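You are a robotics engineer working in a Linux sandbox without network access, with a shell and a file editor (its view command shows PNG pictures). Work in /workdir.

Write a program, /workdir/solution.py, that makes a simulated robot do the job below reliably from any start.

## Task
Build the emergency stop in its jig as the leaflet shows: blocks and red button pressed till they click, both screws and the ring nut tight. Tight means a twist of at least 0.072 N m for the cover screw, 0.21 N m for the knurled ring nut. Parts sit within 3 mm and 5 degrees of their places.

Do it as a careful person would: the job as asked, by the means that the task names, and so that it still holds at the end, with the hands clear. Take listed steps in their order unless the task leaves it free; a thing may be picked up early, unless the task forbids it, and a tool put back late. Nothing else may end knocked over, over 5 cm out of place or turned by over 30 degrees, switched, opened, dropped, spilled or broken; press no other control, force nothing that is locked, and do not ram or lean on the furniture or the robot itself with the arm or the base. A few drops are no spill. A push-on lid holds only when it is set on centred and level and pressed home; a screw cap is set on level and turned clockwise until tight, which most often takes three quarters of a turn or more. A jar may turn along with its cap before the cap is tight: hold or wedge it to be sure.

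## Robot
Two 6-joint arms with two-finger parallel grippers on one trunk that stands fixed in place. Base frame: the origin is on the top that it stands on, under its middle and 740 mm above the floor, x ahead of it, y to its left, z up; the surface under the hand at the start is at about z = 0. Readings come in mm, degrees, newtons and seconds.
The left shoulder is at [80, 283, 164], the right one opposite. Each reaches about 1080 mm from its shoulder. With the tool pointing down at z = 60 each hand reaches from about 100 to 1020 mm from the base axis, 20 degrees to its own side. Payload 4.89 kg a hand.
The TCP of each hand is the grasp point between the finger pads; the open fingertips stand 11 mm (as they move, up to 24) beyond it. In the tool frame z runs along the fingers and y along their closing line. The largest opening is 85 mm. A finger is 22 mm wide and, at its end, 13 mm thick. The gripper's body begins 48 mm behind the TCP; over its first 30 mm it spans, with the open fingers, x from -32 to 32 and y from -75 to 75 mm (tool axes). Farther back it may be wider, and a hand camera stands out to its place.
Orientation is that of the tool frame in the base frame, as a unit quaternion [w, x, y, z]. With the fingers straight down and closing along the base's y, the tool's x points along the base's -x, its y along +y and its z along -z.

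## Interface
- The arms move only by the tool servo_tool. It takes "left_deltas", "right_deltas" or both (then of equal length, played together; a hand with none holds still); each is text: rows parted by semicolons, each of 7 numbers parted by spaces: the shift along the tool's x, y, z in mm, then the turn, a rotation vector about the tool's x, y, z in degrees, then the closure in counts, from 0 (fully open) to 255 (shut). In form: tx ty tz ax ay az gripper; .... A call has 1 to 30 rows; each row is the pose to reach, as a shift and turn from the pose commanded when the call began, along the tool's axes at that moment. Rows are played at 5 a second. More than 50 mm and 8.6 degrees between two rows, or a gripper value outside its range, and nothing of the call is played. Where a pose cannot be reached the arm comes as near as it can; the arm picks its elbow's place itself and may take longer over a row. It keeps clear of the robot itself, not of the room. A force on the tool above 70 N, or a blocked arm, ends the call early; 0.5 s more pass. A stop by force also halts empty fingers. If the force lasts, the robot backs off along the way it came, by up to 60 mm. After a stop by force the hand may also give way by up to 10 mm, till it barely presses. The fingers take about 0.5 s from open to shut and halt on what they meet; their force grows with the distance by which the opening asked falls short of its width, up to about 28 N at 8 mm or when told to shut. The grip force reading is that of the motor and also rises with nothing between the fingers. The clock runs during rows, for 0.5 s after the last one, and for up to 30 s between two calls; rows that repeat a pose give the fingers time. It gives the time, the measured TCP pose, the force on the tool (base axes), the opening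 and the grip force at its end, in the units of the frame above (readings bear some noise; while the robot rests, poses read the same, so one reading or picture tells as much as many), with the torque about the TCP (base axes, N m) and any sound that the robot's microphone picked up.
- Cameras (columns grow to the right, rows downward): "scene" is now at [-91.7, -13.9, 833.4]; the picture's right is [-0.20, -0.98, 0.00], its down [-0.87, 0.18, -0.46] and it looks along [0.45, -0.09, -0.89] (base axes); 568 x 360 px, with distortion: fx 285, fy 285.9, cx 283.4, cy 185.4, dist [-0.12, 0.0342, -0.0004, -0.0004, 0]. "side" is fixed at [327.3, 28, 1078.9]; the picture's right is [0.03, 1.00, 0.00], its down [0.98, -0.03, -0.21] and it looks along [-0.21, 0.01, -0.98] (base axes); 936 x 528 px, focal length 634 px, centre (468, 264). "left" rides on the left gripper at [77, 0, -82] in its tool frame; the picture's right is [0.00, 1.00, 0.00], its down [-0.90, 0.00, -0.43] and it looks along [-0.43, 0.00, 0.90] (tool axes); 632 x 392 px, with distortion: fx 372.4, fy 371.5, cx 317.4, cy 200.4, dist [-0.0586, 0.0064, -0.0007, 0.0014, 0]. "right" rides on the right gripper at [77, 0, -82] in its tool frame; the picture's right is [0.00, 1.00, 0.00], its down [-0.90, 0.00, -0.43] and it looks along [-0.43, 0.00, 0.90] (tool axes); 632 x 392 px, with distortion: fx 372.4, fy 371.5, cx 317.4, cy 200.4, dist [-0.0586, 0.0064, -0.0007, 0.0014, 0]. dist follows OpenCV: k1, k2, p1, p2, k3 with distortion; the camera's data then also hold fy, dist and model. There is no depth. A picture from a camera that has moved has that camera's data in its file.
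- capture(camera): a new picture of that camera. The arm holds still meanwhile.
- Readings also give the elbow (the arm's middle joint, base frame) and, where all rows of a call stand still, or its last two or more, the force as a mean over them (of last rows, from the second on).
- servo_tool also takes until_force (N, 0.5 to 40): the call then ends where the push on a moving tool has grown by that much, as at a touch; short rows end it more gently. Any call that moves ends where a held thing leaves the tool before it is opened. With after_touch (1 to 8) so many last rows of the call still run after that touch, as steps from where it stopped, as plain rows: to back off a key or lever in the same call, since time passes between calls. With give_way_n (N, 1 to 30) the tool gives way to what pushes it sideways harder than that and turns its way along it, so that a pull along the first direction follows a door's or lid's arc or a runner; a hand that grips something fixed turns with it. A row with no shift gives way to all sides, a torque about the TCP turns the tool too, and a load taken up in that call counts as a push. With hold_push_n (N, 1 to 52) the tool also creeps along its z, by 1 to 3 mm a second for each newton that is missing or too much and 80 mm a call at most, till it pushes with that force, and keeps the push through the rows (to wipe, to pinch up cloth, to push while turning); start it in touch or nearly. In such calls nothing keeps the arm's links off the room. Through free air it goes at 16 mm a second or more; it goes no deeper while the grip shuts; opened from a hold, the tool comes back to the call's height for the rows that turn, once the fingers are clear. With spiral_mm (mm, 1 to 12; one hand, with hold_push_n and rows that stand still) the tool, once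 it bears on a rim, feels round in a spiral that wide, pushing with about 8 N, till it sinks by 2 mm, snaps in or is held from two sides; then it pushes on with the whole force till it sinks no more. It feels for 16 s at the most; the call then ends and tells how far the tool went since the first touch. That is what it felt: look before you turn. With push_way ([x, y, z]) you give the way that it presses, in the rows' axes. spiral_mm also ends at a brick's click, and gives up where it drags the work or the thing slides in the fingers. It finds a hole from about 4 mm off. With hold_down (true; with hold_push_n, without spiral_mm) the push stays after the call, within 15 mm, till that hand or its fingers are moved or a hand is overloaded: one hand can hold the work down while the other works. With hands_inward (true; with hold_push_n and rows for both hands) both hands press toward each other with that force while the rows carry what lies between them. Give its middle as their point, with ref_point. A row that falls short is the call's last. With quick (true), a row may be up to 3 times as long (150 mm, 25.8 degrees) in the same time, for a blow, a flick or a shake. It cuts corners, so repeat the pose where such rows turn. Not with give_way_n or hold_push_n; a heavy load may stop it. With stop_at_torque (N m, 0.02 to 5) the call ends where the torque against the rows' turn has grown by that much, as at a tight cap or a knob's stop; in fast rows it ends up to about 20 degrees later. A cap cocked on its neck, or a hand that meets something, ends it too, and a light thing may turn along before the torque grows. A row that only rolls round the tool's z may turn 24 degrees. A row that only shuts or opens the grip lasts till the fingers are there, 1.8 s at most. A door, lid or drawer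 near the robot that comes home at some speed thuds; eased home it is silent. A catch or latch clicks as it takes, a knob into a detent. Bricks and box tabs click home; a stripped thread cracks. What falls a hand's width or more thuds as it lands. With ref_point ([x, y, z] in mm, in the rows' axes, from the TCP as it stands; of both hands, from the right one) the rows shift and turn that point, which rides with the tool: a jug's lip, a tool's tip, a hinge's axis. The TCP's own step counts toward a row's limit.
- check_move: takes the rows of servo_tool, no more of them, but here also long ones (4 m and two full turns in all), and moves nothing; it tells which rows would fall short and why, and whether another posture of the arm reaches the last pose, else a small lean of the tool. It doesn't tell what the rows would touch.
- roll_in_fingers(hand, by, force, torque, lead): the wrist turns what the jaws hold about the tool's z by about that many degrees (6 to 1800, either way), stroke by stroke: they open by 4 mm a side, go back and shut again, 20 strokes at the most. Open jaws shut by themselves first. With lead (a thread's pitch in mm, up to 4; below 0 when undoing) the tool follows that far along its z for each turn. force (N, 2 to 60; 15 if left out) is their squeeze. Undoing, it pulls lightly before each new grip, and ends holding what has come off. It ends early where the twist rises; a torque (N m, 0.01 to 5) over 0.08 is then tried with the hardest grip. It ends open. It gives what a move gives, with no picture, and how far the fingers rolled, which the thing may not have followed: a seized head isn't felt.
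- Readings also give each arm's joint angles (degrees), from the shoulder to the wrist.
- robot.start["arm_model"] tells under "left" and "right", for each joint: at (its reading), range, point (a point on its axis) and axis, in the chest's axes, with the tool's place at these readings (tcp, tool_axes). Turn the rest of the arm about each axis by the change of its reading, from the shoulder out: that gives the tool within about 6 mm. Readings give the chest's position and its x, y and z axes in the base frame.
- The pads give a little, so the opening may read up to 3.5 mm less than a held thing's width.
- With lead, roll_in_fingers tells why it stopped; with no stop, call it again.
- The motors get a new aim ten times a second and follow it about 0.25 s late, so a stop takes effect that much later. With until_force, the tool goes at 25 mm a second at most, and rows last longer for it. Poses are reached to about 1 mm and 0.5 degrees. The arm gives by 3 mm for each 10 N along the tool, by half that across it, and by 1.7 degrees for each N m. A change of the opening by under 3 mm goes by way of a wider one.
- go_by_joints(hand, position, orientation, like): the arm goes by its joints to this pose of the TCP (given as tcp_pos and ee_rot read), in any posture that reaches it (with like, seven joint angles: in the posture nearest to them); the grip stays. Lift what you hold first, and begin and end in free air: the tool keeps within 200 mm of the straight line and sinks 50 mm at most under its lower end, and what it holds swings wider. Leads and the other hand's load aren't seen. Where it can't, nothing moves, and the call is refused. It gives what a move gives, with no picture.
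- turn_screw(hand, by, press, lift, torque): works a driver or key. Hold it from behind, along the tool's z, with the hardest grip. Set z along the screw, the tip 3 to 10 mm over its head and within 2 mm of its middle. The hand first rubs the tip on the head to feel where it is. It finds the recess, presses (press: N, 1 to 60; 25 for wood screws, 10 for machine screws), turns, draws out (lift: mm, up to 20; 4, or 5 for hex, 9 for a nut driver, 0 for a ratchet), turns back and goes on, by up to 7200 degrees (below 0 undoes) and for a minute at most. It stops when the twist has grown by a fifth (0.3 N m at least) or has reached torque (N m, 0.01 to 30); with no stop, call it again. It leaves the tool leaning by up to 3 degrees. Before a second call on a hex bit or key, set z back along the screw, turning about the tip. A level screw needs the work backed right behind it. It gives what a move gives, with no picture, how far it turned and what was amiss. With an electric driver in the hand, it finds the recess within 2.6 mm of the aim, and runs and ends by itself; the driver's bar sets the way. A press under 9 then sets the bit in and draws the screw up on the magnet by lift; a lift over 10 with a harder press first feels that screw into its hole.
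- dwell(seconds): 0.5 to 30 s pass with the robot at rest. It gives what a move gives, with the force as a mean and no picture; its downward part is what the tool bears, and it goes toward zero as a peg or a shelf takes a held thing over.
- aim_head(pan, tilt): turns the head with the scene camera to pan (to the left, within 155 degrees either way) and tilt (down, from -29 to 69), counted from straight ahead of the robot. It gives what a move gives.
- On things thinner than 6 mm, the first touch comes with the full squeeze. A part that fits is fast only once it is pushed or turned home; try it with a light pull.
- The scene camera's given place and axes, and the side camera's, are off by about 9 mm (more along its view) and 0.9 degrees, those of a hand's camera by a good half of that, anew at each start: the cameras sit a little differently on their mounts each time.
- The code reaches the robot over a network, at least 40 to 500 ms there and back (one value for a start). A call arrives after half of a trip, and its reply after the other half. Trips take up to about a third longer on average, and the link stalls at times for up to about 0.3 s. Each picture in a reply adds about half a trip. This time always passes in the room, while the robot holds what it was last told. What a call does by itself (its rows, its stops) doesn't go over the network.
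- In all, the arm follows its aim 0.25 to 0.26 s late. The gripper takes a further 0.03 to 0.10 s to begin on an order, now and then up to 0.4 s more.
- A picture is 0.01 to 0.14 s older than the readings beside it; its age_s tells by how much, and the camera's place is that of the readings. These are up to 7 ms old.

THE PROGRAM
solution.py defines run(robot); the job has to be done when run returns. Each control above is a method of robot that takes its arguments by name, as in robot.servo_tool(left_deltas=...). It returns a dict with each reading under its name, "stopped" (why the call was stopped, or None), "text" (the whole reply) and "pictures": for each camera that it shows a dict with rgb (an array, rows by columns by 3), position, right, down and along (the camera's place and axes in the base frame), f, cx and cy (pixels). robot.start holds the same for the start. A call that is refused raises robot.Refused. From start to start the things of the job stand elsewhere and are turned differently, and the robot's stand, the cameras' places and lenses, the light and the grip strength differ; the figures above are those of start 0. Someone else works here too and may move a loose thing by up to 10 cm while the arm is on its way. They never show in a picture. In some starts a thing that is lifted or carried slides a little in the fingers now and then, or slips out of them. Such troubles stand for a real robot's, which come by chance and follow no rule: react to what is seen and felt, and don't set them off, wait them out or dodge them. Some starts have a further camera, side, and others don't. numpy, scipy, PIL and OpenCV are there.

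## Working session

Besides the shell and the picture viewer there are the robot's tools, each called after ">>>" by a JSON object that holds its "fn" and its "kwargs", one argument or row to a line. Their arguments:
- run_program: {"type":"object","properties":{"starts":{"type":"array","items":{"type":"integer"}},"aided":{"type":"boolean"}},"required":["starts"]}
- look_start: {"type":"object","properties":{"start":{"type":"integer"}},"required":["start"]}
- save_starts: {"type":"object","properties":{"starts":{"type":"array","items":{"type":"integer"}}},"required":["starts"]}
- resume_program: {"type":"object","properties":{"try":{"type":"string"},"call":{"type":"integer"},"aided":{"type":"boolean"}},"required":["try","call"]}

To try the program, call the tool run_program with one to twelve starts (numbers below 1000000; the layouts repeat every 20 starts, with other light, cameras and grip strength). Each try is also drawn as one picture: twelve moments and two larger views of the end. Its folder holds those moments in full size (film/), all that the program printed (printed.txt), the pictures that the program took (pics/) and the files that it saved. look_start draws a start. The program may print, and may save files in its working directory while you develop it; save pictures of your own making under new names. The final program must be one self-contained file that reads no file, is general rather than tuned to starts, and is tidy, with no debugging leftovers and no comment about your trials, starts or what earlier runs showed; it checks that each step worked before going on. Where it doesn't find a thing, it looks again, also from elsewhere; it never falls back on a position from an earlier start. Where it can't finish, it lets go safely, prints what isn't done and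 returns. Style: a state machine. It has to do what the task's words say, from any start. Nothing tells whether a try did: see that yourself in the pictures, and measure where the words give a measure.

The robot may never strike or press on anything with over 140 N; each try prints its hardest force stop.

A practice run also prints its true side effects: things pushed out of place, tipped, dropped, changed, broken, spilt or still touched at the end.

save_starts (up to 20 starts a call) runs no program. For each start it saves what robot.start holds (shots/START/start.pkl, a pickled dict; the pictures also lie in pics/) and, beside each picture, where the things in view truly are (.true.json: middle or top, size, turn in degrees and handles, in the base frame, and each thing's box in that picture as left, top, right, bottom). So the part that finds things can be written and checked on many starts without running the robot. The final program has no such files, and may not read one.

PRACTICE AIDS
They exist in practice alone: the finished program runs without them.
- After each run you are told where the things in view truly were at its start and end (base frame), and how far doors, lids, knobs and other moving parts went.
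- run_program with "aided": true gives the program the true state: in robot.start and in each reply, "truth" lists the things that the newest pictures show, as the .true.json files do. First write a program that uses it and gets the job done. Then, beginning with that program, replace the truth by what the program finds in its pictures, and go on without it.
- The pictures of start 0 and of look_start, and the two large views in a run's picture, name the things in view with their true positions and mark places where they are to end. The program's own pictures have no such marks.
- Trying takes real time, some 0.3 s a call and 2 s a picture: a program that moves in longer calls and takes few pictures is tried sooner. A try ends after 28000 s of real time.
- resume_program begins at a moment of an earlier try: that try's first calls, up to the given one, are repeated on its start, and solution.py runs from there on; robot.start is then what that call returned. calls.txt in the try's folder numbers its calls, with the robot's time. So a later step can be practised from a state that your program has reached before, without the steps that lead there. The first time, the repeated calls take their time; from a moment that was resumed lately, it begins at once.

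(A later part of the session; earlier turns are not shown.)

```bash
cd /workdir; cat src/g_scout.py src/f_grips.py
```

```text
# ----------------------------------------------------------------- looking

OVERVIEWS = ((230, 190, 180), (230, 190, 0), (200, 300, 90), (330, 120, -90), (150, 120, 135), (380, 260, -135))
CALIBRATION_VIEWS = ((210, 0), (250, 60), (200, -30), (260, -70), (190, 25), (230, -10), (280, 40), (220, 50))


class Scout:
    """Finds the things on the bench with the hands' cameras."""

    def __init__(self, rig):
        self.rig = rig
        self.mistakes = []      # finds that did not hold, as things

    def free_arms(self):
        return [arm for arm in self.rig.arms.values() if not arm.load]

    @staticmethod
    def look_from(arm, pose):
        """The view from this pose, as a list that is empty if the arm cannot get there."""
        arm.opening = 85.0
        return [arm.look()] if succeeds(arm.travel, pose) else []

    def overviews(self):
        """Views of the bench from high up, each from another place."""
        for (x, y, yaw), arm in itertools.product(OVERVIEWS, self.free_arms()):
            side = SIDE[arm.hand]
            yield from self.look_from(arm, pointing_down([x, side * y, 480], side * yaw))

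    def closeups(self, point, distances=(210, 300), sides=2):
        """Views of a point from several distances and sides."""
        for distance in distances:
            options = [(arm, pose) for arm in sorted(self.free_arms(), key=lambda a: norm(a.aim.p - point))
                       for pose in arm.lookouts(point, distance)]
            used = []
            for arm, pose in options:
                if len(used) < sides and all(pose.angle_to(q) > 80 for q in used):
                    used.append(pose)
                    yield from self.look_from(arm, pose)

    def finder(self, view, thing):
        return Finder(view, thing.shape, [t for t in self.rig.standing() if t is not thing])

    def credible(self, thing, finds):
        """Those of the finds that may be the thing, best first."""
        wrong = [t for t in self.mistakes if t.shape is thing.shape]
        finds = [f for f in finds if f.credible(thing.shape) and not any(
            norm(f.pose.apply(t.shape.middle) - t.middle) < 8 and abs(f.pose.R[2] @ t.pose.R[2]) > 0.9 for t in wrong)]
        return sorted(finds, key=lambda f: -f.score)

    def finds(self, views, thing, near=None):
        return self.credible(thing, [find for view in views for find in self.finder(view, thing).finds(near)])

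    def disbelieve(self, thing):
        self.mistakes.append(replace(thing))
        thing.pose = None

    def spot(self, views, thing, near=None):
        """Gives the thing the pose of its best find, if there is one."""
        finds = self.finds(views, thing, near)
        if finds:
            thing.pose, thing.ground, thing.doubt = finds[0].pose, finds[0].ground, 2.0
        return bool(finds)

    def locate(self, thing):
        """Looks for a thing: where it was last, then over the whole bench, then place by place."""
        places = [vec(x, y, 0) for x in (130, 290, 0) for y in (0, -190, 190, -380, 380)]
        for view in itertools.chain(() if thing.trail is None else self.closeups(thing.trail), self.overviews(),
                                    *[self.closeups(place, (280,), 1) for place in places]):
            while self.spot([view], thing):
                if self.examine(thing):
                    return
        self.mistakes = []
        raise Failed(f"the {thing.name} is nowhere to be seen")

    def examine(self, thing):
        """Looks closely from several sides how the thing rests; tells whether it is there."""
        finders = [self.finder(view, thing) for view in self.closeups(thing.middle, (230,), 3)]
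        finds = self.joint_finds(finders, thing)
        if finders and not finds:
            self.disbelieve(thing)
            return False
        if finds:
            thing.pose, thing.ground = finds[0].pose, finds[0].ground
        thing.doubt = 1.0
        return True

    def joint_finds(self, finders, thing):
        """The credible poses near the thing's own that fit all the finders' views, best first."""
        middle, shape = thing.middle, thing.shape
        rough = [(finder, find) for finder in finders for find in finder.finds(middle, 110) + [finder.again(thing)]
                 if find.overlap > 0.4 and norm(find.pose.apply(shape.middle) - middle) < 50]
        flat = [replace(f, pose=f.pose.turned(yaw * UP, f.pose.apply(shape.middle)), likely=min(f.likely, 0))
                for _, f in rough if f.overlap > 0.6
                for yaw in range(0, 360, 90 if shape.period and f.pose.tilt > 5 else 360)]
        finds = [seen_by_all(finders, find) for find in flat]
        if len(finders) > 1 and self.close_to_others(thing):
            finds += leaning_finds(finders, rough)
        return self.credible(thing, finds)

    def close_to_others(self, thing):
        return any(thing.touches(other, 15) for other in self.rig.standing() if other is not thing)

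    def confirm(self, view, thing):
        """Measures a thing in a close view; one that is not there loses its pose."""
        before, middle, finder = thing.pose, thing.middle, self.finder(view, thing)
        finds = self.credible(thing, finder.finds(middle) + [finder.again(thing)])
        if not finds:
            return thing.lose(middle)
        find = max(finds, key=lambda f: f.score + 0.3 * (norm(f.pose.apply(thing.shape.middle) - middle) < 20))
        thing.pose, thing.ground, thing.doubt = likest(find.pose, before, thing.shape), find.ground, 1.0

    def neighbour_moved(self, view, target):
        """Follows the loose things round the target; tells whether one of them has been moved."""
        moved = False
        for thing in self.rig.standing():
            if thing is not target and thing.loose and norm(thing.middle - target.middle) < 200:
                finds = self.finds([view], thing, thing.middle)
                shifts = [norm(f.pose.apply(thing.shape.middle) - thing.middle) for f in finds]
                if finds and min(shifts) > 15 and finds[0].overlap > 0.8 and finds[0].agreement > 0.7:
                    thing.pose, thing.ground, moved = finds[0].pose, finds[0].ground, True
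        return moved

    def calibrate(self, arm, jig):
        """Finds the camera's place on the hand from views of the jig.  Gives the jig's pose and,
        for each way round that the case may lie, its pose and agreement."""
        views, rough = [], []
        for distance, aside in CALIBRATION_VIEWS:
            poses = arm.lookouts(jig.middle, distance, aside)
            poses.sort(key=lambda q: -min([80] + [q.angle_to(view.tool) for view in views]))
            for view in itertools.islice((v for q in poses[:3] for v in self.look_from(arm, q)), 1):
                for find in Finder(view, JIG, []).finds(jig.pose.p, 60)[:1]:
                    views.append(view)
                    rough.append(likest(find.pose, jig.pose, JIG))
            if len(views) >= 5:
                fits = [calibrate(arm, views, rough, jig.pose, jig.pose.turned(yaw * UP)) for yaw in (0, 180)]
                mount, pose, _, agreements = max(fits, key=lambda fit: fit[3][1].mean())
                if agreements[0].mean() > 0.6 and agreements[1].mean() > 0.7:
                    arm.mount = mount
                    return pose, [(fit[2], fit[3][1].mean()) for fit in fits]
        raise Failed(f"the {arm.hand} camera's views of the jig do not agree")


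def likest(pose, other, shape):
    """Among the poses in which the shape looks the same, the one that is turned most like the other."""
    if shape.period == 0 and pose.tilt < 5 and other.tilt < 5:
        return Pose(pose.p, other.R)
    twins = [pose] + [pose @ upright(yaw=180)] * (shape.period == 180)
    return min(twins, key=other.angle_to)


# ------------------------------------------------------------------- grips

HOVER = 75.0        # the hand looks at a thing from this far behind its grip
STAND_OFF = 85.0    # from this far back a hand closes in on a thing in the other one
SPARE = 18.0        # so much wider than a thing the fingers open, where there is room
LEANS = (0, 8, -8, 16, -16, 28, -28, 45, -45, 55, -55)


@dataclass
class Pinch:
    """Where the pads close on a shape."""
    point: tuple
    width: float
    depth: float            # how far beyond the TCP that point then lies
    axis: int = None        # the shape's axis along which they close; None if it is round
    cost: float = 0.0


PINCHES = {
    CONTACT: [Pinch((0, y, 33), 32, 16, 0) for y in (5, -5)]    # off the middle, to spare its neighbour
    + [Pinch((x, 0, 33), 14, 17, 1, 45 + 0.8 * abs(x)) for x in (0, 8, -8)],
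    TERMINAL: [Pinch((0, y, 33), 38, 15.5, 0, 0.8 * abs(y)) for y in (0, 4, -4)]
    + [Pinch((x, 0, 33), 12, 17, 1, 45 + 0.8 * abs(x)) for x in (0, 10, -10)],
    COVER: [Pinch((x, 0, 22), 58, 10, 1, 0.8 * abs(x)) for x in (0, 12, -12, 25, -25)],
    SCREW: [Pinch((0, 0, 42), 9, 13)],
    RING: [Pinch((0, 0, 2), 54, 17.5)],
    NUT: [Pinch((0, 0, 6.5), 32, 19)],
    BUTTON: [Pinch((0, 0, 28), 40, 15.5)],
    DRIVER: [Pinch((0, 0, 140), 31.5, 11), Pinch((0, 0, 132), 30.5, 11, cost=25),   # the handle has six sides
             Pinch((0, 0, 112), 24, 12, cost=60)],
}
PINCHES_LYING = {       # these leave the usual place free for the other hand
    CONTACT: [Pinch((0, 0, 9), 32, 16, 0, 10), Pinch((0, 0, 9), 14, 17, 1, 10)],
    TERMINAL: [Pinch((0, 0, 9), 38, 15.5, 0, 10), Pinch((0, 0, 9), 12, 17, 1, 10)],
    COVER: [Pinch((40 * sx, 0, 17), 58, 10, 1, 10) for sx in BOTH]
    + [Pinch((44 * sx, 12 * sy, 17), 34, 12, 2, 10) for sx in BOTH for sy in BOTH],
    SCREW: [Pinch((0, 0, 14), 4.8, 21, cost=10), Pinch((0, 0, 6), 4.8, 21, cost=40)]
    + [Pinch((0, y, 22), 44, 19, 2, 80 + 2 * abs(y)) for y in (0, 6, -6)],
    DRIVER: [Pinch((0, 0, 86), 5.8, 16, cost=110), Pinch((0, 0, 180), 31.5, 11, cost=110)],
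}


@dataclass(eq=False)
class Grip:
    """One way to take a thing, and the tool's pose where the thing is to go."""
    tool: Pose
    width: float
    opening: float
    cost: float
    arm: Arm = None
    end: Pose = None

    @property
    def hover(self):
        return self.tool.shifted(-HOVER * self.tool.R[:, 2])


def lean_of(tool):
    return 180 - tool.tilt


def closing_lines(thing, pinch):
    """The directions along which the jaws can close on the thing, as level as it allows."""
    if pinch.axis is None and abs(thing.pose.R[2, 2]) > 0.99:
        return [toward(thing.pose.yaw + angle) for angle in range(0, 360, 15)]
    line = unit(np.cross(UP, thing.pose.R[:, 2])) if pinch.axis is None else thing.pose.R[:, pinch.axis]
    return [line, -line] if abs(line[2]) < 0.7 else []


def grips_on(thing):
    grips = []
    for pinch in PINCHES[thing.shape] + PINCHES_LYING.get(thing.shape, []) * thing.lying:
        tips = [(x, y * (pinch.width / 2 + 16), fingertip(pinch.width)) for x in (-11, 11) for y in BOTH]
        for line, lean in itertools.product(closing_lines(thing, pinch), LEANS):
            tool = pointing_down(thing.pose.apply(pinch.point), bearing(line) - 90, lean)
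            tool = tool.turned(swing(tool.R[:, 1], line))
            tool = tool.shifted(-pinch.depth * tool.R[:, 2])
            lift = max(0.0, thing.ground + 1.5 - tool.apply(tips)[:, 2].min())
            cost = pinch.cost + 1.5 * lean_of(tool) + 3 * lift
            if lift < fingertip(pinch.width) - pinch.depth + 11:
                grips += [Grip(tool.raised(lift), pinch.width, pinch.width + spare, cost + extra)
                          for spare, extra in ((SPARE, 0), (SPARE / 2, 20))]
    return grips


def strain(arm, poses, tool, without=()):
    """A cost for each pose: infinite where the arm cannot stand, small where it has ample room."""
    own, bench = arm.own_room(poses, tool).min(1), arm.bench_room(poses, tool, without)
    bar = MAST_BAR.gap(*arm.body(poses, tool)[3])
    cost = np.maximum(25 - own, 0) + 2 * np.maximum(6 - bench, 0) + 0.5 * np.clip(-bar, 0, 30)
    return np.where((own > 0) & (bench > 0), cost, np.inf)


def crowding(arm, poses, tool):
    """A cost for the room that the other arm can leave to this one at these poses."""
    gaps = [g for _, g in arm.partner.parking(arm.body(poses, tool))]
    return max(0.0, PARKED_GAP - max(gaps)) if gaps else np.inf


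def reachable_grips(arms, thing, grips):
    """The grips that one of the arms can take, cheapest first."""
    found = []
    for arm, opening in itertools.product(arms, {g.opening for g in grips}):
        some, tool = [g for g in grips if g.opening == opening], tool_spheres(opening)
        costs = np.max([strain(arm, [g.tool.shifted(-back * g.tool.R[:, 2]) for g in some], tool, [thing])
                        for back in (0, 25, HOVER)], axis=0)
        fits = thing.gap(arm.body([g.tool for g in some], tool)[3]) > 0
        found += [replace(g, arm=arm, cost=g.cost + cost + 0.02 * norm(g.tool.p - arm.aim.p))
                  for g, cost, ok in zip(some, costs, fits) if ok and cost < np.inf]
    return sorted(found, key=lambda g: g.cost)


def sweep_strain(arm, poses, tool, without=()):
    """A cost for the room that the hand has to roll both ways from each pose."""
    return np.sum([np.minimum(strain(arm, [q.turned(angle * UP) for q in poses], tool, without), 40)
                   for angle in (-90, -45, 45, 90)], axis=0)


def ending_at(seats, sweeping=False):
    """A function that gives the best tool pose that brings a load to one of the seats (pose, cost), and its cost."""
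    def ending(arm, load):
        ends = [(seat @ load.pose.inv(), cost) for seat, cost in seats]
        ends = [(end, cost) for end, cost in ends if lean_of(end) < 60]
        if not ends:
            return None, np.inf
        poses, tool = [end for end, _ in ends], tool_spheres(load.width + 8)
        costs = np.max([strain(arm, [q.raised(h) for q in poses], tool, [load.thing]) for h in (0, 60)], axis=0)
        costs += np.minimum(strain(arm, poses, tool_spheres(load.width - 2), [load.thing]), 60)
        costs += [cost + 1.5 * lean_of(end) for end, cost in ends]
        if sweeping:
            costs += 0.3 * sweep_strain(arm, poses, tool, [load.thing])
        return poses[np.argmin(costs)], costs.min()
    return ending


def choose_grip(arms, thing, ending, shunned=()):
    """The cheapest way to take the thing and bring it to its end, or None."""
    best, first = None, np.inf
    for grip in reachable_grips(arms, thing, grips_on(thing)):
        if best and (grip.cost > best.cost - 10 or grip.cost > first + 45):
            break
        if any(g.arm is grip.arm and g.tool.angle_to(grip.tool) < 12 for g in shunned):
            continue
        end, cost = ending(grip.arm, Load(thing, grip.tool.inv() @ thing.pose, grip.width))
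        cost += grip.cost
        if cost < (best.cost if best else np.inf):
            cost += crowding(grip.arm, [grip.tool, grip.hover], tool_spheres(grip.opening))
            cost += crowding(grip.arm, [end, end.raised(60)], tool_spheres(grip.opening))
            if cost < (best.cost if best else np.inf):
                first, best = min(first, grip.cost), replace(grip, end=end, cost=cost)
    return best


def upright_holds(arm, thing, ending):
    """The ways (load, cost) in which the arm could hold the thing from above and bring it to its end."""
    model, holds = replace(thing, pose=upright(z=100), ground=0.0), []
    for grip in grips_on(model):
        if grip.cost < 1 and abs(wrap(grip.tool.yaw, 90)) < 1:
            load = Load(thing, grip.tool.inv() @ model.pose, grip.width)
            load.end, cost = ending(arm, load)
            holds += [(load, cost)] if cost < np.inf else []
    return holds


def hands_gap(one, other):
    """The least gap between two hands that hold a thing like this, while either of them is open."""
    apart, gaps = one.pose @ other.pose.inv(), []
    for a, b in ((SPARE, 0), (0, SPARE)):
        centres, radii = gripper_spheres(other.width + b)
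        gaps.append(gap(gripper_spheres(one.width + a), (apart.apply(centres), radii)))
    return min(gaps)


def meeting(giver, load, hold):
    """A hand's best pose for passing its load on (hold: as the other hand is to have it), and its cost."""
    taker, apart = giver.partner, hold.pose @ load.pose.inv()
    if hands_gap(load, hold) < 0 or abs(apart.R[2, 2]) > 0.9:
        return None, np.inf
    across, up = unit(UP - apart.R[:, 2]), -unit(UP + apart.R[:, 2])
    taking = [Pose(vec(x, y, z), turn((yaw - 90 * SIDE[taker.hand]) * UP) @ [across, np.cross(up, across), up])
              for x in (220, 300, 380) for y in (-90, 0, 90) for z in (170, 260, 340) for yaw in (0, 30, -30)]
    giving, tools = [q @ apart for q in taking], [tool_spheres(held.width + SPARE) for held in (hold, load)]
    costs = np.array([0.03 * norm(q.p - giver.aim.p) + 2 * max(lean_of(q) - 50, 0) for q in giving])
    for arm, poses, tool in zip((taker, giver), (taking, giving), tools):
        costs += np.max([strain(arm, [q.shifted(-back * q.R[:, 2]) for q in poses], tool, [load.thing])
                         for back in (0, STAND_OFF)], axis=0)
    room = np.minimum(arms_gap(taker.body(taking, tools[0]), giver.body(giving, tools[1]), -np.inf),
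                      giver.bench_room(giving, tool_spheres(load.width, load), [load.thing]) - 2 * FREE_GAP)
    costs += np.where(room > 5, 3 * np.maximum(12 - room, 0), np.inf)
    return giving[np.argmin(costs)], costs.min()


def best_meeting(giver, load, holds):
    """Among the other hand's holds (load, cost): the giver's pose, the cost and the hold that suit best."""
    best = None, np.inf, None
    for hold, extra in holds[giver.partner]:
        pose, cost = meeting(giver, load, hold)
        cost += extra + 4 * max(5 - hands_gap(load, hold), 0)
        if cost < best[1]:
            best = pose, cost, hold
    return best


def turning_poses(arm, point, tool, without=()):
    """Upright poses at the point from which the hand can roll, with their costs, best first."""
    poses = [pointing_down(point, yaw) for yaw in range(0, 360, 15)]
    costs = np.max([strain(arm, [q.raised(h) for q in poses], tool, without) for h in (0, 50)], axis=0)
    costs += sweep_strain(arm, poses, tool, without) + [0.03 * arm.aim.angle_to(q) for q in poses]
    costs += 100 * (np.abs(arm.skeleton(poses).roll) > ROLL_LIMIT - 94)
    costs += 0.1 * norm(point - arm.aim.p) + crowding(arm, [poses[np.argmin(costs)]], tool)
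    return [(poses[i], costs[i]) for i in np.argsort(costs) if costs[i] < np.inf]


def home_seats(thing):
    """Seats (pose, cost) at the place where the thing was first picked up."""
    return [(thing.home @ upright(yaw=spin), 0.0) for spin in range(0, 360, int(thing.shape.period) or 15)]


def resting_places(rig, thing, tilt):
    """Seats (pose, cost) with this tilt at the roomiest places on the bench, among the arms and the other things."""
    others = [t for t in rig.standing() if t is not thing]
    bases = np.array([arm.base * (1 - UP) for arm in rig.arms.values()])
    outline = np.vstack([bases] + [t.pose.apply(t.shape.corners) for t in others if t.shape is not LEAFLET])
    hull = cv2.convexHull(outline[:, :2].astype(np.float32))
    spots = np.array([(x, y, 20.0) for x in range(-100, 500, 20) for y in range(-400, 401, 20)
                      if cv2.pointPolygonTest(hull, (x, y), True) > 15])
    dots = spots[:, None], np.zeros(1)
    room = np.min([t.gap(dots) for t in others] + [gap(dots, MAST) - 30, gap(dots, (bases, np.full(2, 170)))], axis=0)
    rests = [resting(thing.shape, turn(tilt) @ turn(spin * UP)) for spin in range(0, 360, 180 if thing.shape.period else 90)]
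    return [(upright(*spots[i, :2], 0, yaw) @ rest, max(80 - room[i], 0))
            for i in np.argsort(-room)[:16:4] for yaw in range(0, 360, 45) for rest in rests]
```

```bash
cd /workdir; cat src/h_hands.py src/i_driver.py
```

```text
# ---------------------------------------------------------------- handling

@dataclass
class Seat:
    """Where a part goes, in the case's frame, and what it meets on the way there."""
    pose: Pose
    rim: float              # it bears this far above the seat if it misses the opening
    hover: float            # from this far above the seat it is lined up
    push: float             # how hard it is pressed in
    clicks: bool = False
    thread: float = 0.0     # it stops this far above the seat till it is screwed down
    slack: float = 2.5      # within this of its stop it counts as in
    slides: bool = False    # it may be slid round on the rim to find the opening


def scatter(count, pitch=0.6):
    """Level offsets that spread evenly round an aim, nearest first."""
    return [pitch * math.sqrt(k) * toward(137.5 * k) for k in range(count)]


class Hands:
    """Takes things, sets them down and fits them into the case."""

    def __init__(self, rig, scout, case):
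        self.rig, self.scout, self.case = rig, scout, case

    def take(self, thing, ending):
        """Picks the thing up so that it can be brought to its end; gives the arm, or None if there is no grip."""
        shunned = []
        for _ in range(8):
            if thing.pose is None:
                self.scout.locate(thing)
            grip, planned = choose_grip(self.scout.free_arms(), thing, ending, shunned), thing.pose
            if grip is None:
                if thing.doubt <= 1:
                    return None
                self.scout.examine(thing)
                continue
            arm = grip.arm
            arm.opening = grip.opening
            if not succeeds(arm.travel, grip.hover, [grip.tool]):
                shunned.append(grip)
                continue
            view = arm.look()
            self.scout.confirm(view, thing)
            if (thing.pose is None or norm(thing.middle - planned.apply(thing.shape.middle)) > 5
                    or thing.pose.angle_to(planned) > 8 or self.scout.neighbour_moved(view, thing)):
                continue
            if self.grasp(thing, replace(grip, tool=thing.pose @ planned.inv() @ grip.tool)):
                return arm
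            shunned.append(grip)
        raise Failed(f"the {thing.name} could not be picked up")

    def grasp(self, thing, grip):
        """From the hover down to the thing and up again with it; tells whether it is in the hand."""
        arm, thing.home = grip.arm, thing.home or thing.pose
        if self.close_on(arm, grip.tool, Load(thing, grip.tool.inv() @ thing.pose, grip.width, grip.end)):
            arm.line(arm.aim.raised(45), 10)
            return True
        arm.open(grip.opening)
        arm.line(grip.hover)
        return False

    @staticmethod
    def close_on(arm, tool, load):
        """Feels its way to the tool pose and shuts; tells whether the fingers have met the load."""
        if arm.touch(tool, 4):
            return False
        arm.settle(tool)
        miss = tool.inv().apply(arm.pose.p) * (1, 0, 1)
        arm.open(0)
        if not -3.5 < arm.width - load.width < 2.5:
            return False
        arm.load = replace(load, pose=load.pose.shifted(-miss), width=arm.width)
        return True

    def fetch(self, thing, ending, holds=None):
        """Gets the thing into a hand that can bring it to its end, and gives that arm.  A thing that lies is
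        passed from hand to hand (holds: how each may have it then); one that rests badly is first moved."""
        if self.rig.holder(thing):
            self.put_away(self.rig.holder(thing))
        for _ in range(4):
            if thing.pose is None:
                self.scout.locate(thing)
            if thing.lying:
                holds = holds or {arm: upright_holds(arm, thing, ending) for arm in self.rig.arms.values()}
                arm = self.take(thing, lambda arm, load: best_meeting(arm, load, holds)[:2])
                if arm:
                    return self.pass_on(arm, holds)
            arm = ending and self.take(thing, ending)
            if arm:
                return arm
            arms = (self.take(thing, ending_at(resting_places(self.rig, thing, tilt))) for tilt in RESTS[thing.shape])
            arm = next(filter(None, arms), None)
            if arm is None:
                break
            self.set_down(arm, arm.load.end @ arm.load.pose)
            thing.ground, thing.doubt = 0.0, 2.0
            self.scout.examine(thing)
        if thing.pose is not None:
            self.scout.disbelieve(thing)
        raise Failed(f"no hand can bring the {thing.name} to its place")

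    def pass_on(self, giver, holds):
        """Passes the load to the other hand and gives that arm."""
        taker, load = giver.partner, giver.load
        pose, _, hold = best_meeting(giver, load, holds)
        if hold is None:
            raise Failed(f"the hands find no place to pass the {load.thing.name} on")
        taker.opening = hold.width + SPARE
        giver.travel(pose)
        self.measure_load(giver)
        away = np.sign(hold.pose.inv().p[2] - load.pose.inv().p[2])
        shifted = [replace(hold, pose=hold.pose @ upright(z=-away * z), before=load) for z in range(0, 13, 2)]
        hold = next((h for h in shifted if hands_gap(load, h) > 2), shifted[0])
        tool = giver.pose @ load.pose @ hold.pose.inv()
        back = tool.shifted(-STAND_OFF * tool.R[:, 2])
        taker.go(back)
        if not self.close_on(taker, tool, hold):
            taker.open(hold.width + SPARE)
            taker.line(back)
            raise Failed(f"the {load.thing.name} could not be passed from hand to hand")
        giver.load = None
        giver.open(load.width + SPARE)
        giver.back_off(STAND_OFF)
        taker.open(0)
        return taker

    @staticmethod
    def measure_load(arm, in_doubt=False):
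        """Looks how the thing sits in the fingers; gives the view.
        A screw's tip is easily mistaken for a hole behind it, so it is searched for only in doubt."""
        view, load = arm.look(), arm.load
        arm.check_load()
        load.pose = fit_held(view, load.thing.shape, load.pose, in_doubt or load.thing.shape is not SCREW)[0]
        return view

    def set_down(self, arm, pose):
        """Brings the load to this pose, lowers it till it bears and lets go."""
        arm.travel((pose @ arm.load.pose.inv()).raised(45))
        self.measure_load(arm)
        end = pose @ arm.load.pose.inv()
        if not arm.touch(end.raised(8)):
            arm.touch(end.raised(-14), step=1.5)
        self.let_go(arm)

    def put_away(self, arm):
        """Sets the load down where it was first found, or else at a free place."""
        thing = arm.load.thing
        places = [(q, 200 + cost) for tilt in RESTS[thing.shape] for q, cost in resting_places(self.rig, thing, tilt)]
        for lift in (0, 5, 10):     # the fingertips may stand out beyond the load
            end, cost = ending_at([(q.raised(lift), cost) for q, cost in home_seats(thing) + places])(arm, arm.load)
            if cost < np.inf:
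                return self.set_down(arm, end @ arm.load.pose)
        raise Failed(f"there is no place to set the {thing.name} down")

    @staticmethod
    def let_go(arm, back=50.0):
        load, arm.load = arm.load, None
        load.thing.pose = arm.pose @ load.pose
        arm.open(load.width + 9)
        arm.back_off(back)

    def assembly(self):
        """The shape of the case with what has been fitted to it."""
        shape = CASE
        for part in self.rig.things:
            if part.fitted:
                shape = shape.carrying(part.shape, self.case.pose.inv() @ part.pose)
        return shape

    def line_up(self, arm, in_doubt=False):
        """Measures the load and the case in one picture; gives the case's pose as this hand sees it."""
        view, load = self.measure_load(arm, in_doubt), arm.load
        held = Thing(load.thing.name, load.thing.shape, view.tool @ load.pose)
        sighting = Sighting(view, self.assembly(), lambda x: (view.pose, slid(self.case.pose, x)), [held])
        x, agreement = best_fit(sighting, (0.4, 0.4, 0.3), [np.zeros(3)])
        return slid(self.case.pose, x) if agreement > 0.4 else self.case.pose

    def insert(self, arm, seat, place):
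        """Lowers the load into its seat (place: the seat's pose, turned the way that the hand holds it).
        Where it bears on the rim, it is lifted and tried a little aside."""
        arm.travel((self.case.pose @ place @ arm.load.pose.inv()).raised(seat.hover))
        for attempt in range(5):
            end = self.line_up(arm, attempt > 2) @ place @ arm.load.pose.inv()
            arm.line(end.raised(seat.hover))
            clear = end.raised(seat.rim + 3)
            if arm.touch(clear):
                clear = clear.at_height(arm.aim.p[2] + 3)
            for k, offset in enumerate(scatter(8, 0.6 + 0.15 * attempt)):
                arm.line(clear.shifted(offset))
                bottom = end.p[2] + seat.thread
                if self.press_in(arm, seat, bottom) or (seat.slides and k % 4 == 2 and self.slide_in(arm, seat, bottom)):
                    return
                arm.draw_up(clear.p[2])
            arm.line(arm.aim.at_height(end.p[2] + seat.hover), 6)
        raise Failed(f"the {arm.load.thing.name} does not go into its place")

    def press_in(self, arm, seat, bottom):
        """Presses the load straight down, harder once it is past the rim; tells whether it has got down."""
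        clicks = self.rig.clicks
        for push in (seat.push, 2 * seat.push):
            arm.touch(arm.aim.at_height(bottom - 3 - 0.4 * push), push, 1.5)
            height = arm.pose.p[2] - bottom
            if height + seat.thread > seat.rim - 2.5 or (self.rig.clicks > clicks if seat.clicks else height < 2.5):
                break
        return height < seat.slack or (seat.clicks and self.rig.clicks > clicks)

    @staticmethod
    def slide_in(arm, seat, bottom):
        """Feels round on the rim in a spiral till the load sinks; tells whether it has got down."""
        arm.send([arm.aim] * 2, hold_push_n=seat.push, spiral_mm=3, push_way=list(-arm.aim.R[2]))
        return arm.pose.p[2] - bottom < seat.slack

    def press_home(self, block):
        """Presses on a block's top with the fingertips, which leave its plunger and its neighbours free."""
        opening = 12.0
        point = block.pose.apply(40 * UP) + 2.5 * unit((block.pose.p - self.case.pose.p) * (1 - UP))
        tools = [(pointing_down(point + (fingertip(opening) + 5) * UP, block.pose.yaw + side + askew), abs(askew))
                 for side in (90, -90) for askew in (0, 8, -8, 20, -20)]
        grips = reachable_grips(self.scout.free_arms(), block, [Grip(q, opening, opening, 5 * a) for q, a in tools])
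        for grip in sorted(grips, key=lambda g: g.cost + 0.05 * g.arm.aim.angle_to(g.tool))[:4]:
            arm, over = grip.arm, grip.tool.raised(20)
            arm.opening = opening
            if norm(arm.aim.p - over.p) < 30 and arm.aim.angle_to(over) < 30 or succeeds(arm.travel, over):
                arm.settle(over)
                arm.touch(grip.tool)
                arm.touch(grip.tool.raised(-16), 18, 1.5)
                height = arm.pose.p[2] - fingertip(opening) - point[2]
                arm.line(over, 10)
                if abs(height) < 1.8:
                    return
        raise Failed(f"the {block.name} could not be pressed home")

    def stand_over(self, point, opening):
        """Brings an open hand upright to the point, with room to roll; gives the arm and its pose."""
        tool = tool_spheres(opening)
        options = [(cost, arm, pose) for arm in self.scout.free_arms()
                   for pose, cost in turning_poses(arm, point, tool)[:2]]
        for _, arm, pose in sorted(options, key=lambda option: option[0]):
            arm.opening = opening
            if succeeds(arm.travel, pose.raised(45), [pose.turned(a * UP) for a in (-90, 0, 90)]):
                if not arm.touch(pose.raised(3), 4):
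                    return arm, pose
                arm.line(pose.raised(45))
        raise Failed("no hand can stand upright over the thread")

    def screw_down(self, part, point, width, pitch, angle, torque):
        """Rolls a screw or nut down with the fingers, by that angle at the most;
        tells whether the twist has twice stopped them at the same place."""
        arm, pose = self.stand_over(point, width + 10)
        rolled, stops = 0.0, []
        for _ in range(20):
            if rolled > angle - 10 or len(stops) == 2:
                break
            arm.settle(pose)
            reply = self.rig.call("roll_in_fingers", hand=arm.hand, by=min(360.0, angle - rolled),
                                  force=15, torque=torque, lead=pitch)
            arm.take_aim()
            arm.open(width + 10)
            rolled += reply["fingers rolled"]
            stops = stops[:reply["fingers rolled"] < 45] + [reply["stopped"]] * bool(reply["stopped"])
        arm.line(pose.raised(55))
        if stops and "nothing" in stops[-1] and rolled < 360:
            raise Missing(part)
        return len(stops) == 2 and "twist" in stops[-1]


# ------------------------------------------------------------- screwdriver

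FROM_BEHIND = Pose(vec(0, 0, 181.5), np.diag([1.0, -1.0, -1.0]))     # the driver in the hand that works it
HANDLE = 33.0
SCREW_TWIST = 0.135
STROKES = 10


class Screwdriver:
    """One hand lifts the driver from the bench, the other takes it from behind and works it."""

    def __init__(self, hands, thing, heads):
        self.hands, self.rig, self.thing, self.heads = hands, hands.rig, thing, heads
        self.length = None      # from the working hand's TCP to the tip

    @property
    def holder(self):
        return self.rig.holder(self.thing)

    def hold(self):
        """Gets the driver into the hand that is to work it; gives that arm."""
        if self.holder is None:
            holds = {}
            for arm in self.rig.arms.values():
                options = [turning_poses(arm, head + FROM_BEHIND.p, tool_spheres(HANDLE)) for head in self.heads]
                cost = 0.2 * sum(o[0][1] for o in options) if all(options) else np.inf
                holds[arm] = [(Load(self.thing, FROM_BEHIND, HANDLE), cost)]
            self.length = self.hands.fetch(self.thing, None, holds).load.pose.p[2]
        return self.holder

    def put_back(self):
        """Lays the driver down where it was found."""
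        driver, scout = self.thing, self.hands.scout
        for _ in range(3):
            arm = self.holder
            if arm is None:
                if driver.pose is None:
                    scout.locate(driver)
                if driver.at_home:
                    return
                arm = self.hands.fetch(driver, ending_at(home_seats(driver)))
            elif arm.load.pose.R[2, 2] < -0.9:
                arm = self.hands.pass_on(arm, {arm.partner: self.holds_for_home(arm.partner) + [(arm.load.before, 90)]})
            self.hands.put_away(arm)
            scout.confirm(arm.look(), driver)
        raise Failed("the screwdriver does not stay in its place")

    def holds_for_home(self, arm):
        """The ways (load, cost) in which the arm could hold the driver to lay it down at its place."""
        model = replace(self.thing, pose=self.thing.home)
        grips, holds = reachable_grips([arm], model, grips_on(model)), []
        for width in {grip.width for grip in grips}:
            for grip in [g for g in grips if g.width == width][:4]:
                holds += [(Load(self.thing, grip.tool.inv() @ model.pose @ upright(yaw=spin), width), grip.cost)
                          for spin in range(0, 360, 90)]
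        return holds

    def effort(self, arm):
        """The clockwise twist that the hand gives and the weight that it bears, as means of several readings."""
        readings = []
        for _ in range(5):
            self.rig.call("dwell", seconds=0.5)
            readings.append((arm.read("wrist_torque")[2], -arm.force[2]))
        return np.mean(readings, axis=0)

    def keep_length(self, arm):
        """A picture tells the tip's direction better than its distance: moves it along the line of sight."""
        pose, eye = arm.load.pose, arm.mount.p
        tip = eye + (pose.p - eye) * (self.length - eye[2]) / (pose.p[2] - eye[2])
        arm.load.pose = Pose(tip, turn(swing(pose.p, tip)) @ pose.R)

    def tighten(self, head):
        """Turns a screw (head: the top of its head, in the case's frame) till it is tight."""
        arm, case = self.hold(), self.hands.case

        def tool_at(point, yaw):
            """The pose with the tip at the point and the TCP right above it."""
            tip = arm.load.pose.p
            return pointing_down(point + norm(tip) * UP, yaw) @ Pose(0 * UP, turn(swing(tip, UP)))

        options = turning_poses(arm, case.pose.apply(head) + FROM_BEHIND.p, tool_spheres(HANDLE))
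        if not options:
            raise Failed("the driver cannot be brought over the screw")
        yaw = options[0][0].yaw + 180
        arm.travel(tool_at(case.pose.apply(head) + 26 * UP, yaw + 50), [options[0][0].turned(-90 * UP)])
        idle = self.effort(arm)
        for offset in scatter(STROKES, 0.4):
            point = self.hands.line_up(arm).apply(head) + offset
            self.keep_length(arm)
            arm.touch(tool_at(point + 16 * UP, yaw + 50))
            if arm.touch(arm.aim.raised(-28), 3, 1.5):
                self.length = arm.pose.p[2] - point[2] - 1
                self.keep_length(arm)
                tight = self.turn(arm, idle[0])
                self.draw_out(arm, idle[1])
                if tight:
                    return
            arm.line(arm.aim.raised(14))
            arm.line(tool_at(point + 22 * UP, yaw + 50))
        raise Failed("the driver gets no hold in the screw")

    def turn(self, arm, idle):
        """With the tip on the head: presses and turns clockwise; tells whether the twist has got there."""
        pressing = {"hold_push_n": 9, "push_way": list(-arm.aim.R[2])}
        start, slack = arm.aim, True
        stroke = min(138.0, arm.skeleton([start]).roll[0] + ROLL_LIMIT - 4)
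        for _ in range(25):
            steps = np.arange(2.0, min(61 if slack else 5, stroke - start.angle_to(arm.aim)), 2)
            if not len(steps) or norm((arm.aim.p - start.p)[:2]) > 8:
                break
            options = {"stop_at_torque": 0.07} if slack else {}
            slack &= not arm.send([arm.aim.turned(-a * UP) for a in steps], **pressing, **options)
            stuck = "out of reach" in self.rig.readings["text"]
            twist = self.effort(arm)[0] - idle
            slack &= twist < 0.05
            if twist > SCREW_TWIST or stuck:
                return twist > SCREW_TWIST
        return False

    def draw_out(self, arm, idle):
        """Lifts the tip out of the recess; a tip that is still twisted sticks and would take the case along."""
        low = arm.pose
        for _ in range(4):
            low = low.turned(3 * UP)
            arm.line(low, 6, rest=1)
            arm.line(low.raised(6), 2)
            if self.effort(arm)[1] < idle + 1:
                return
            arm.touch(low, 6, 1.5)
        raise Failed("the driver sticks in the screw")
```

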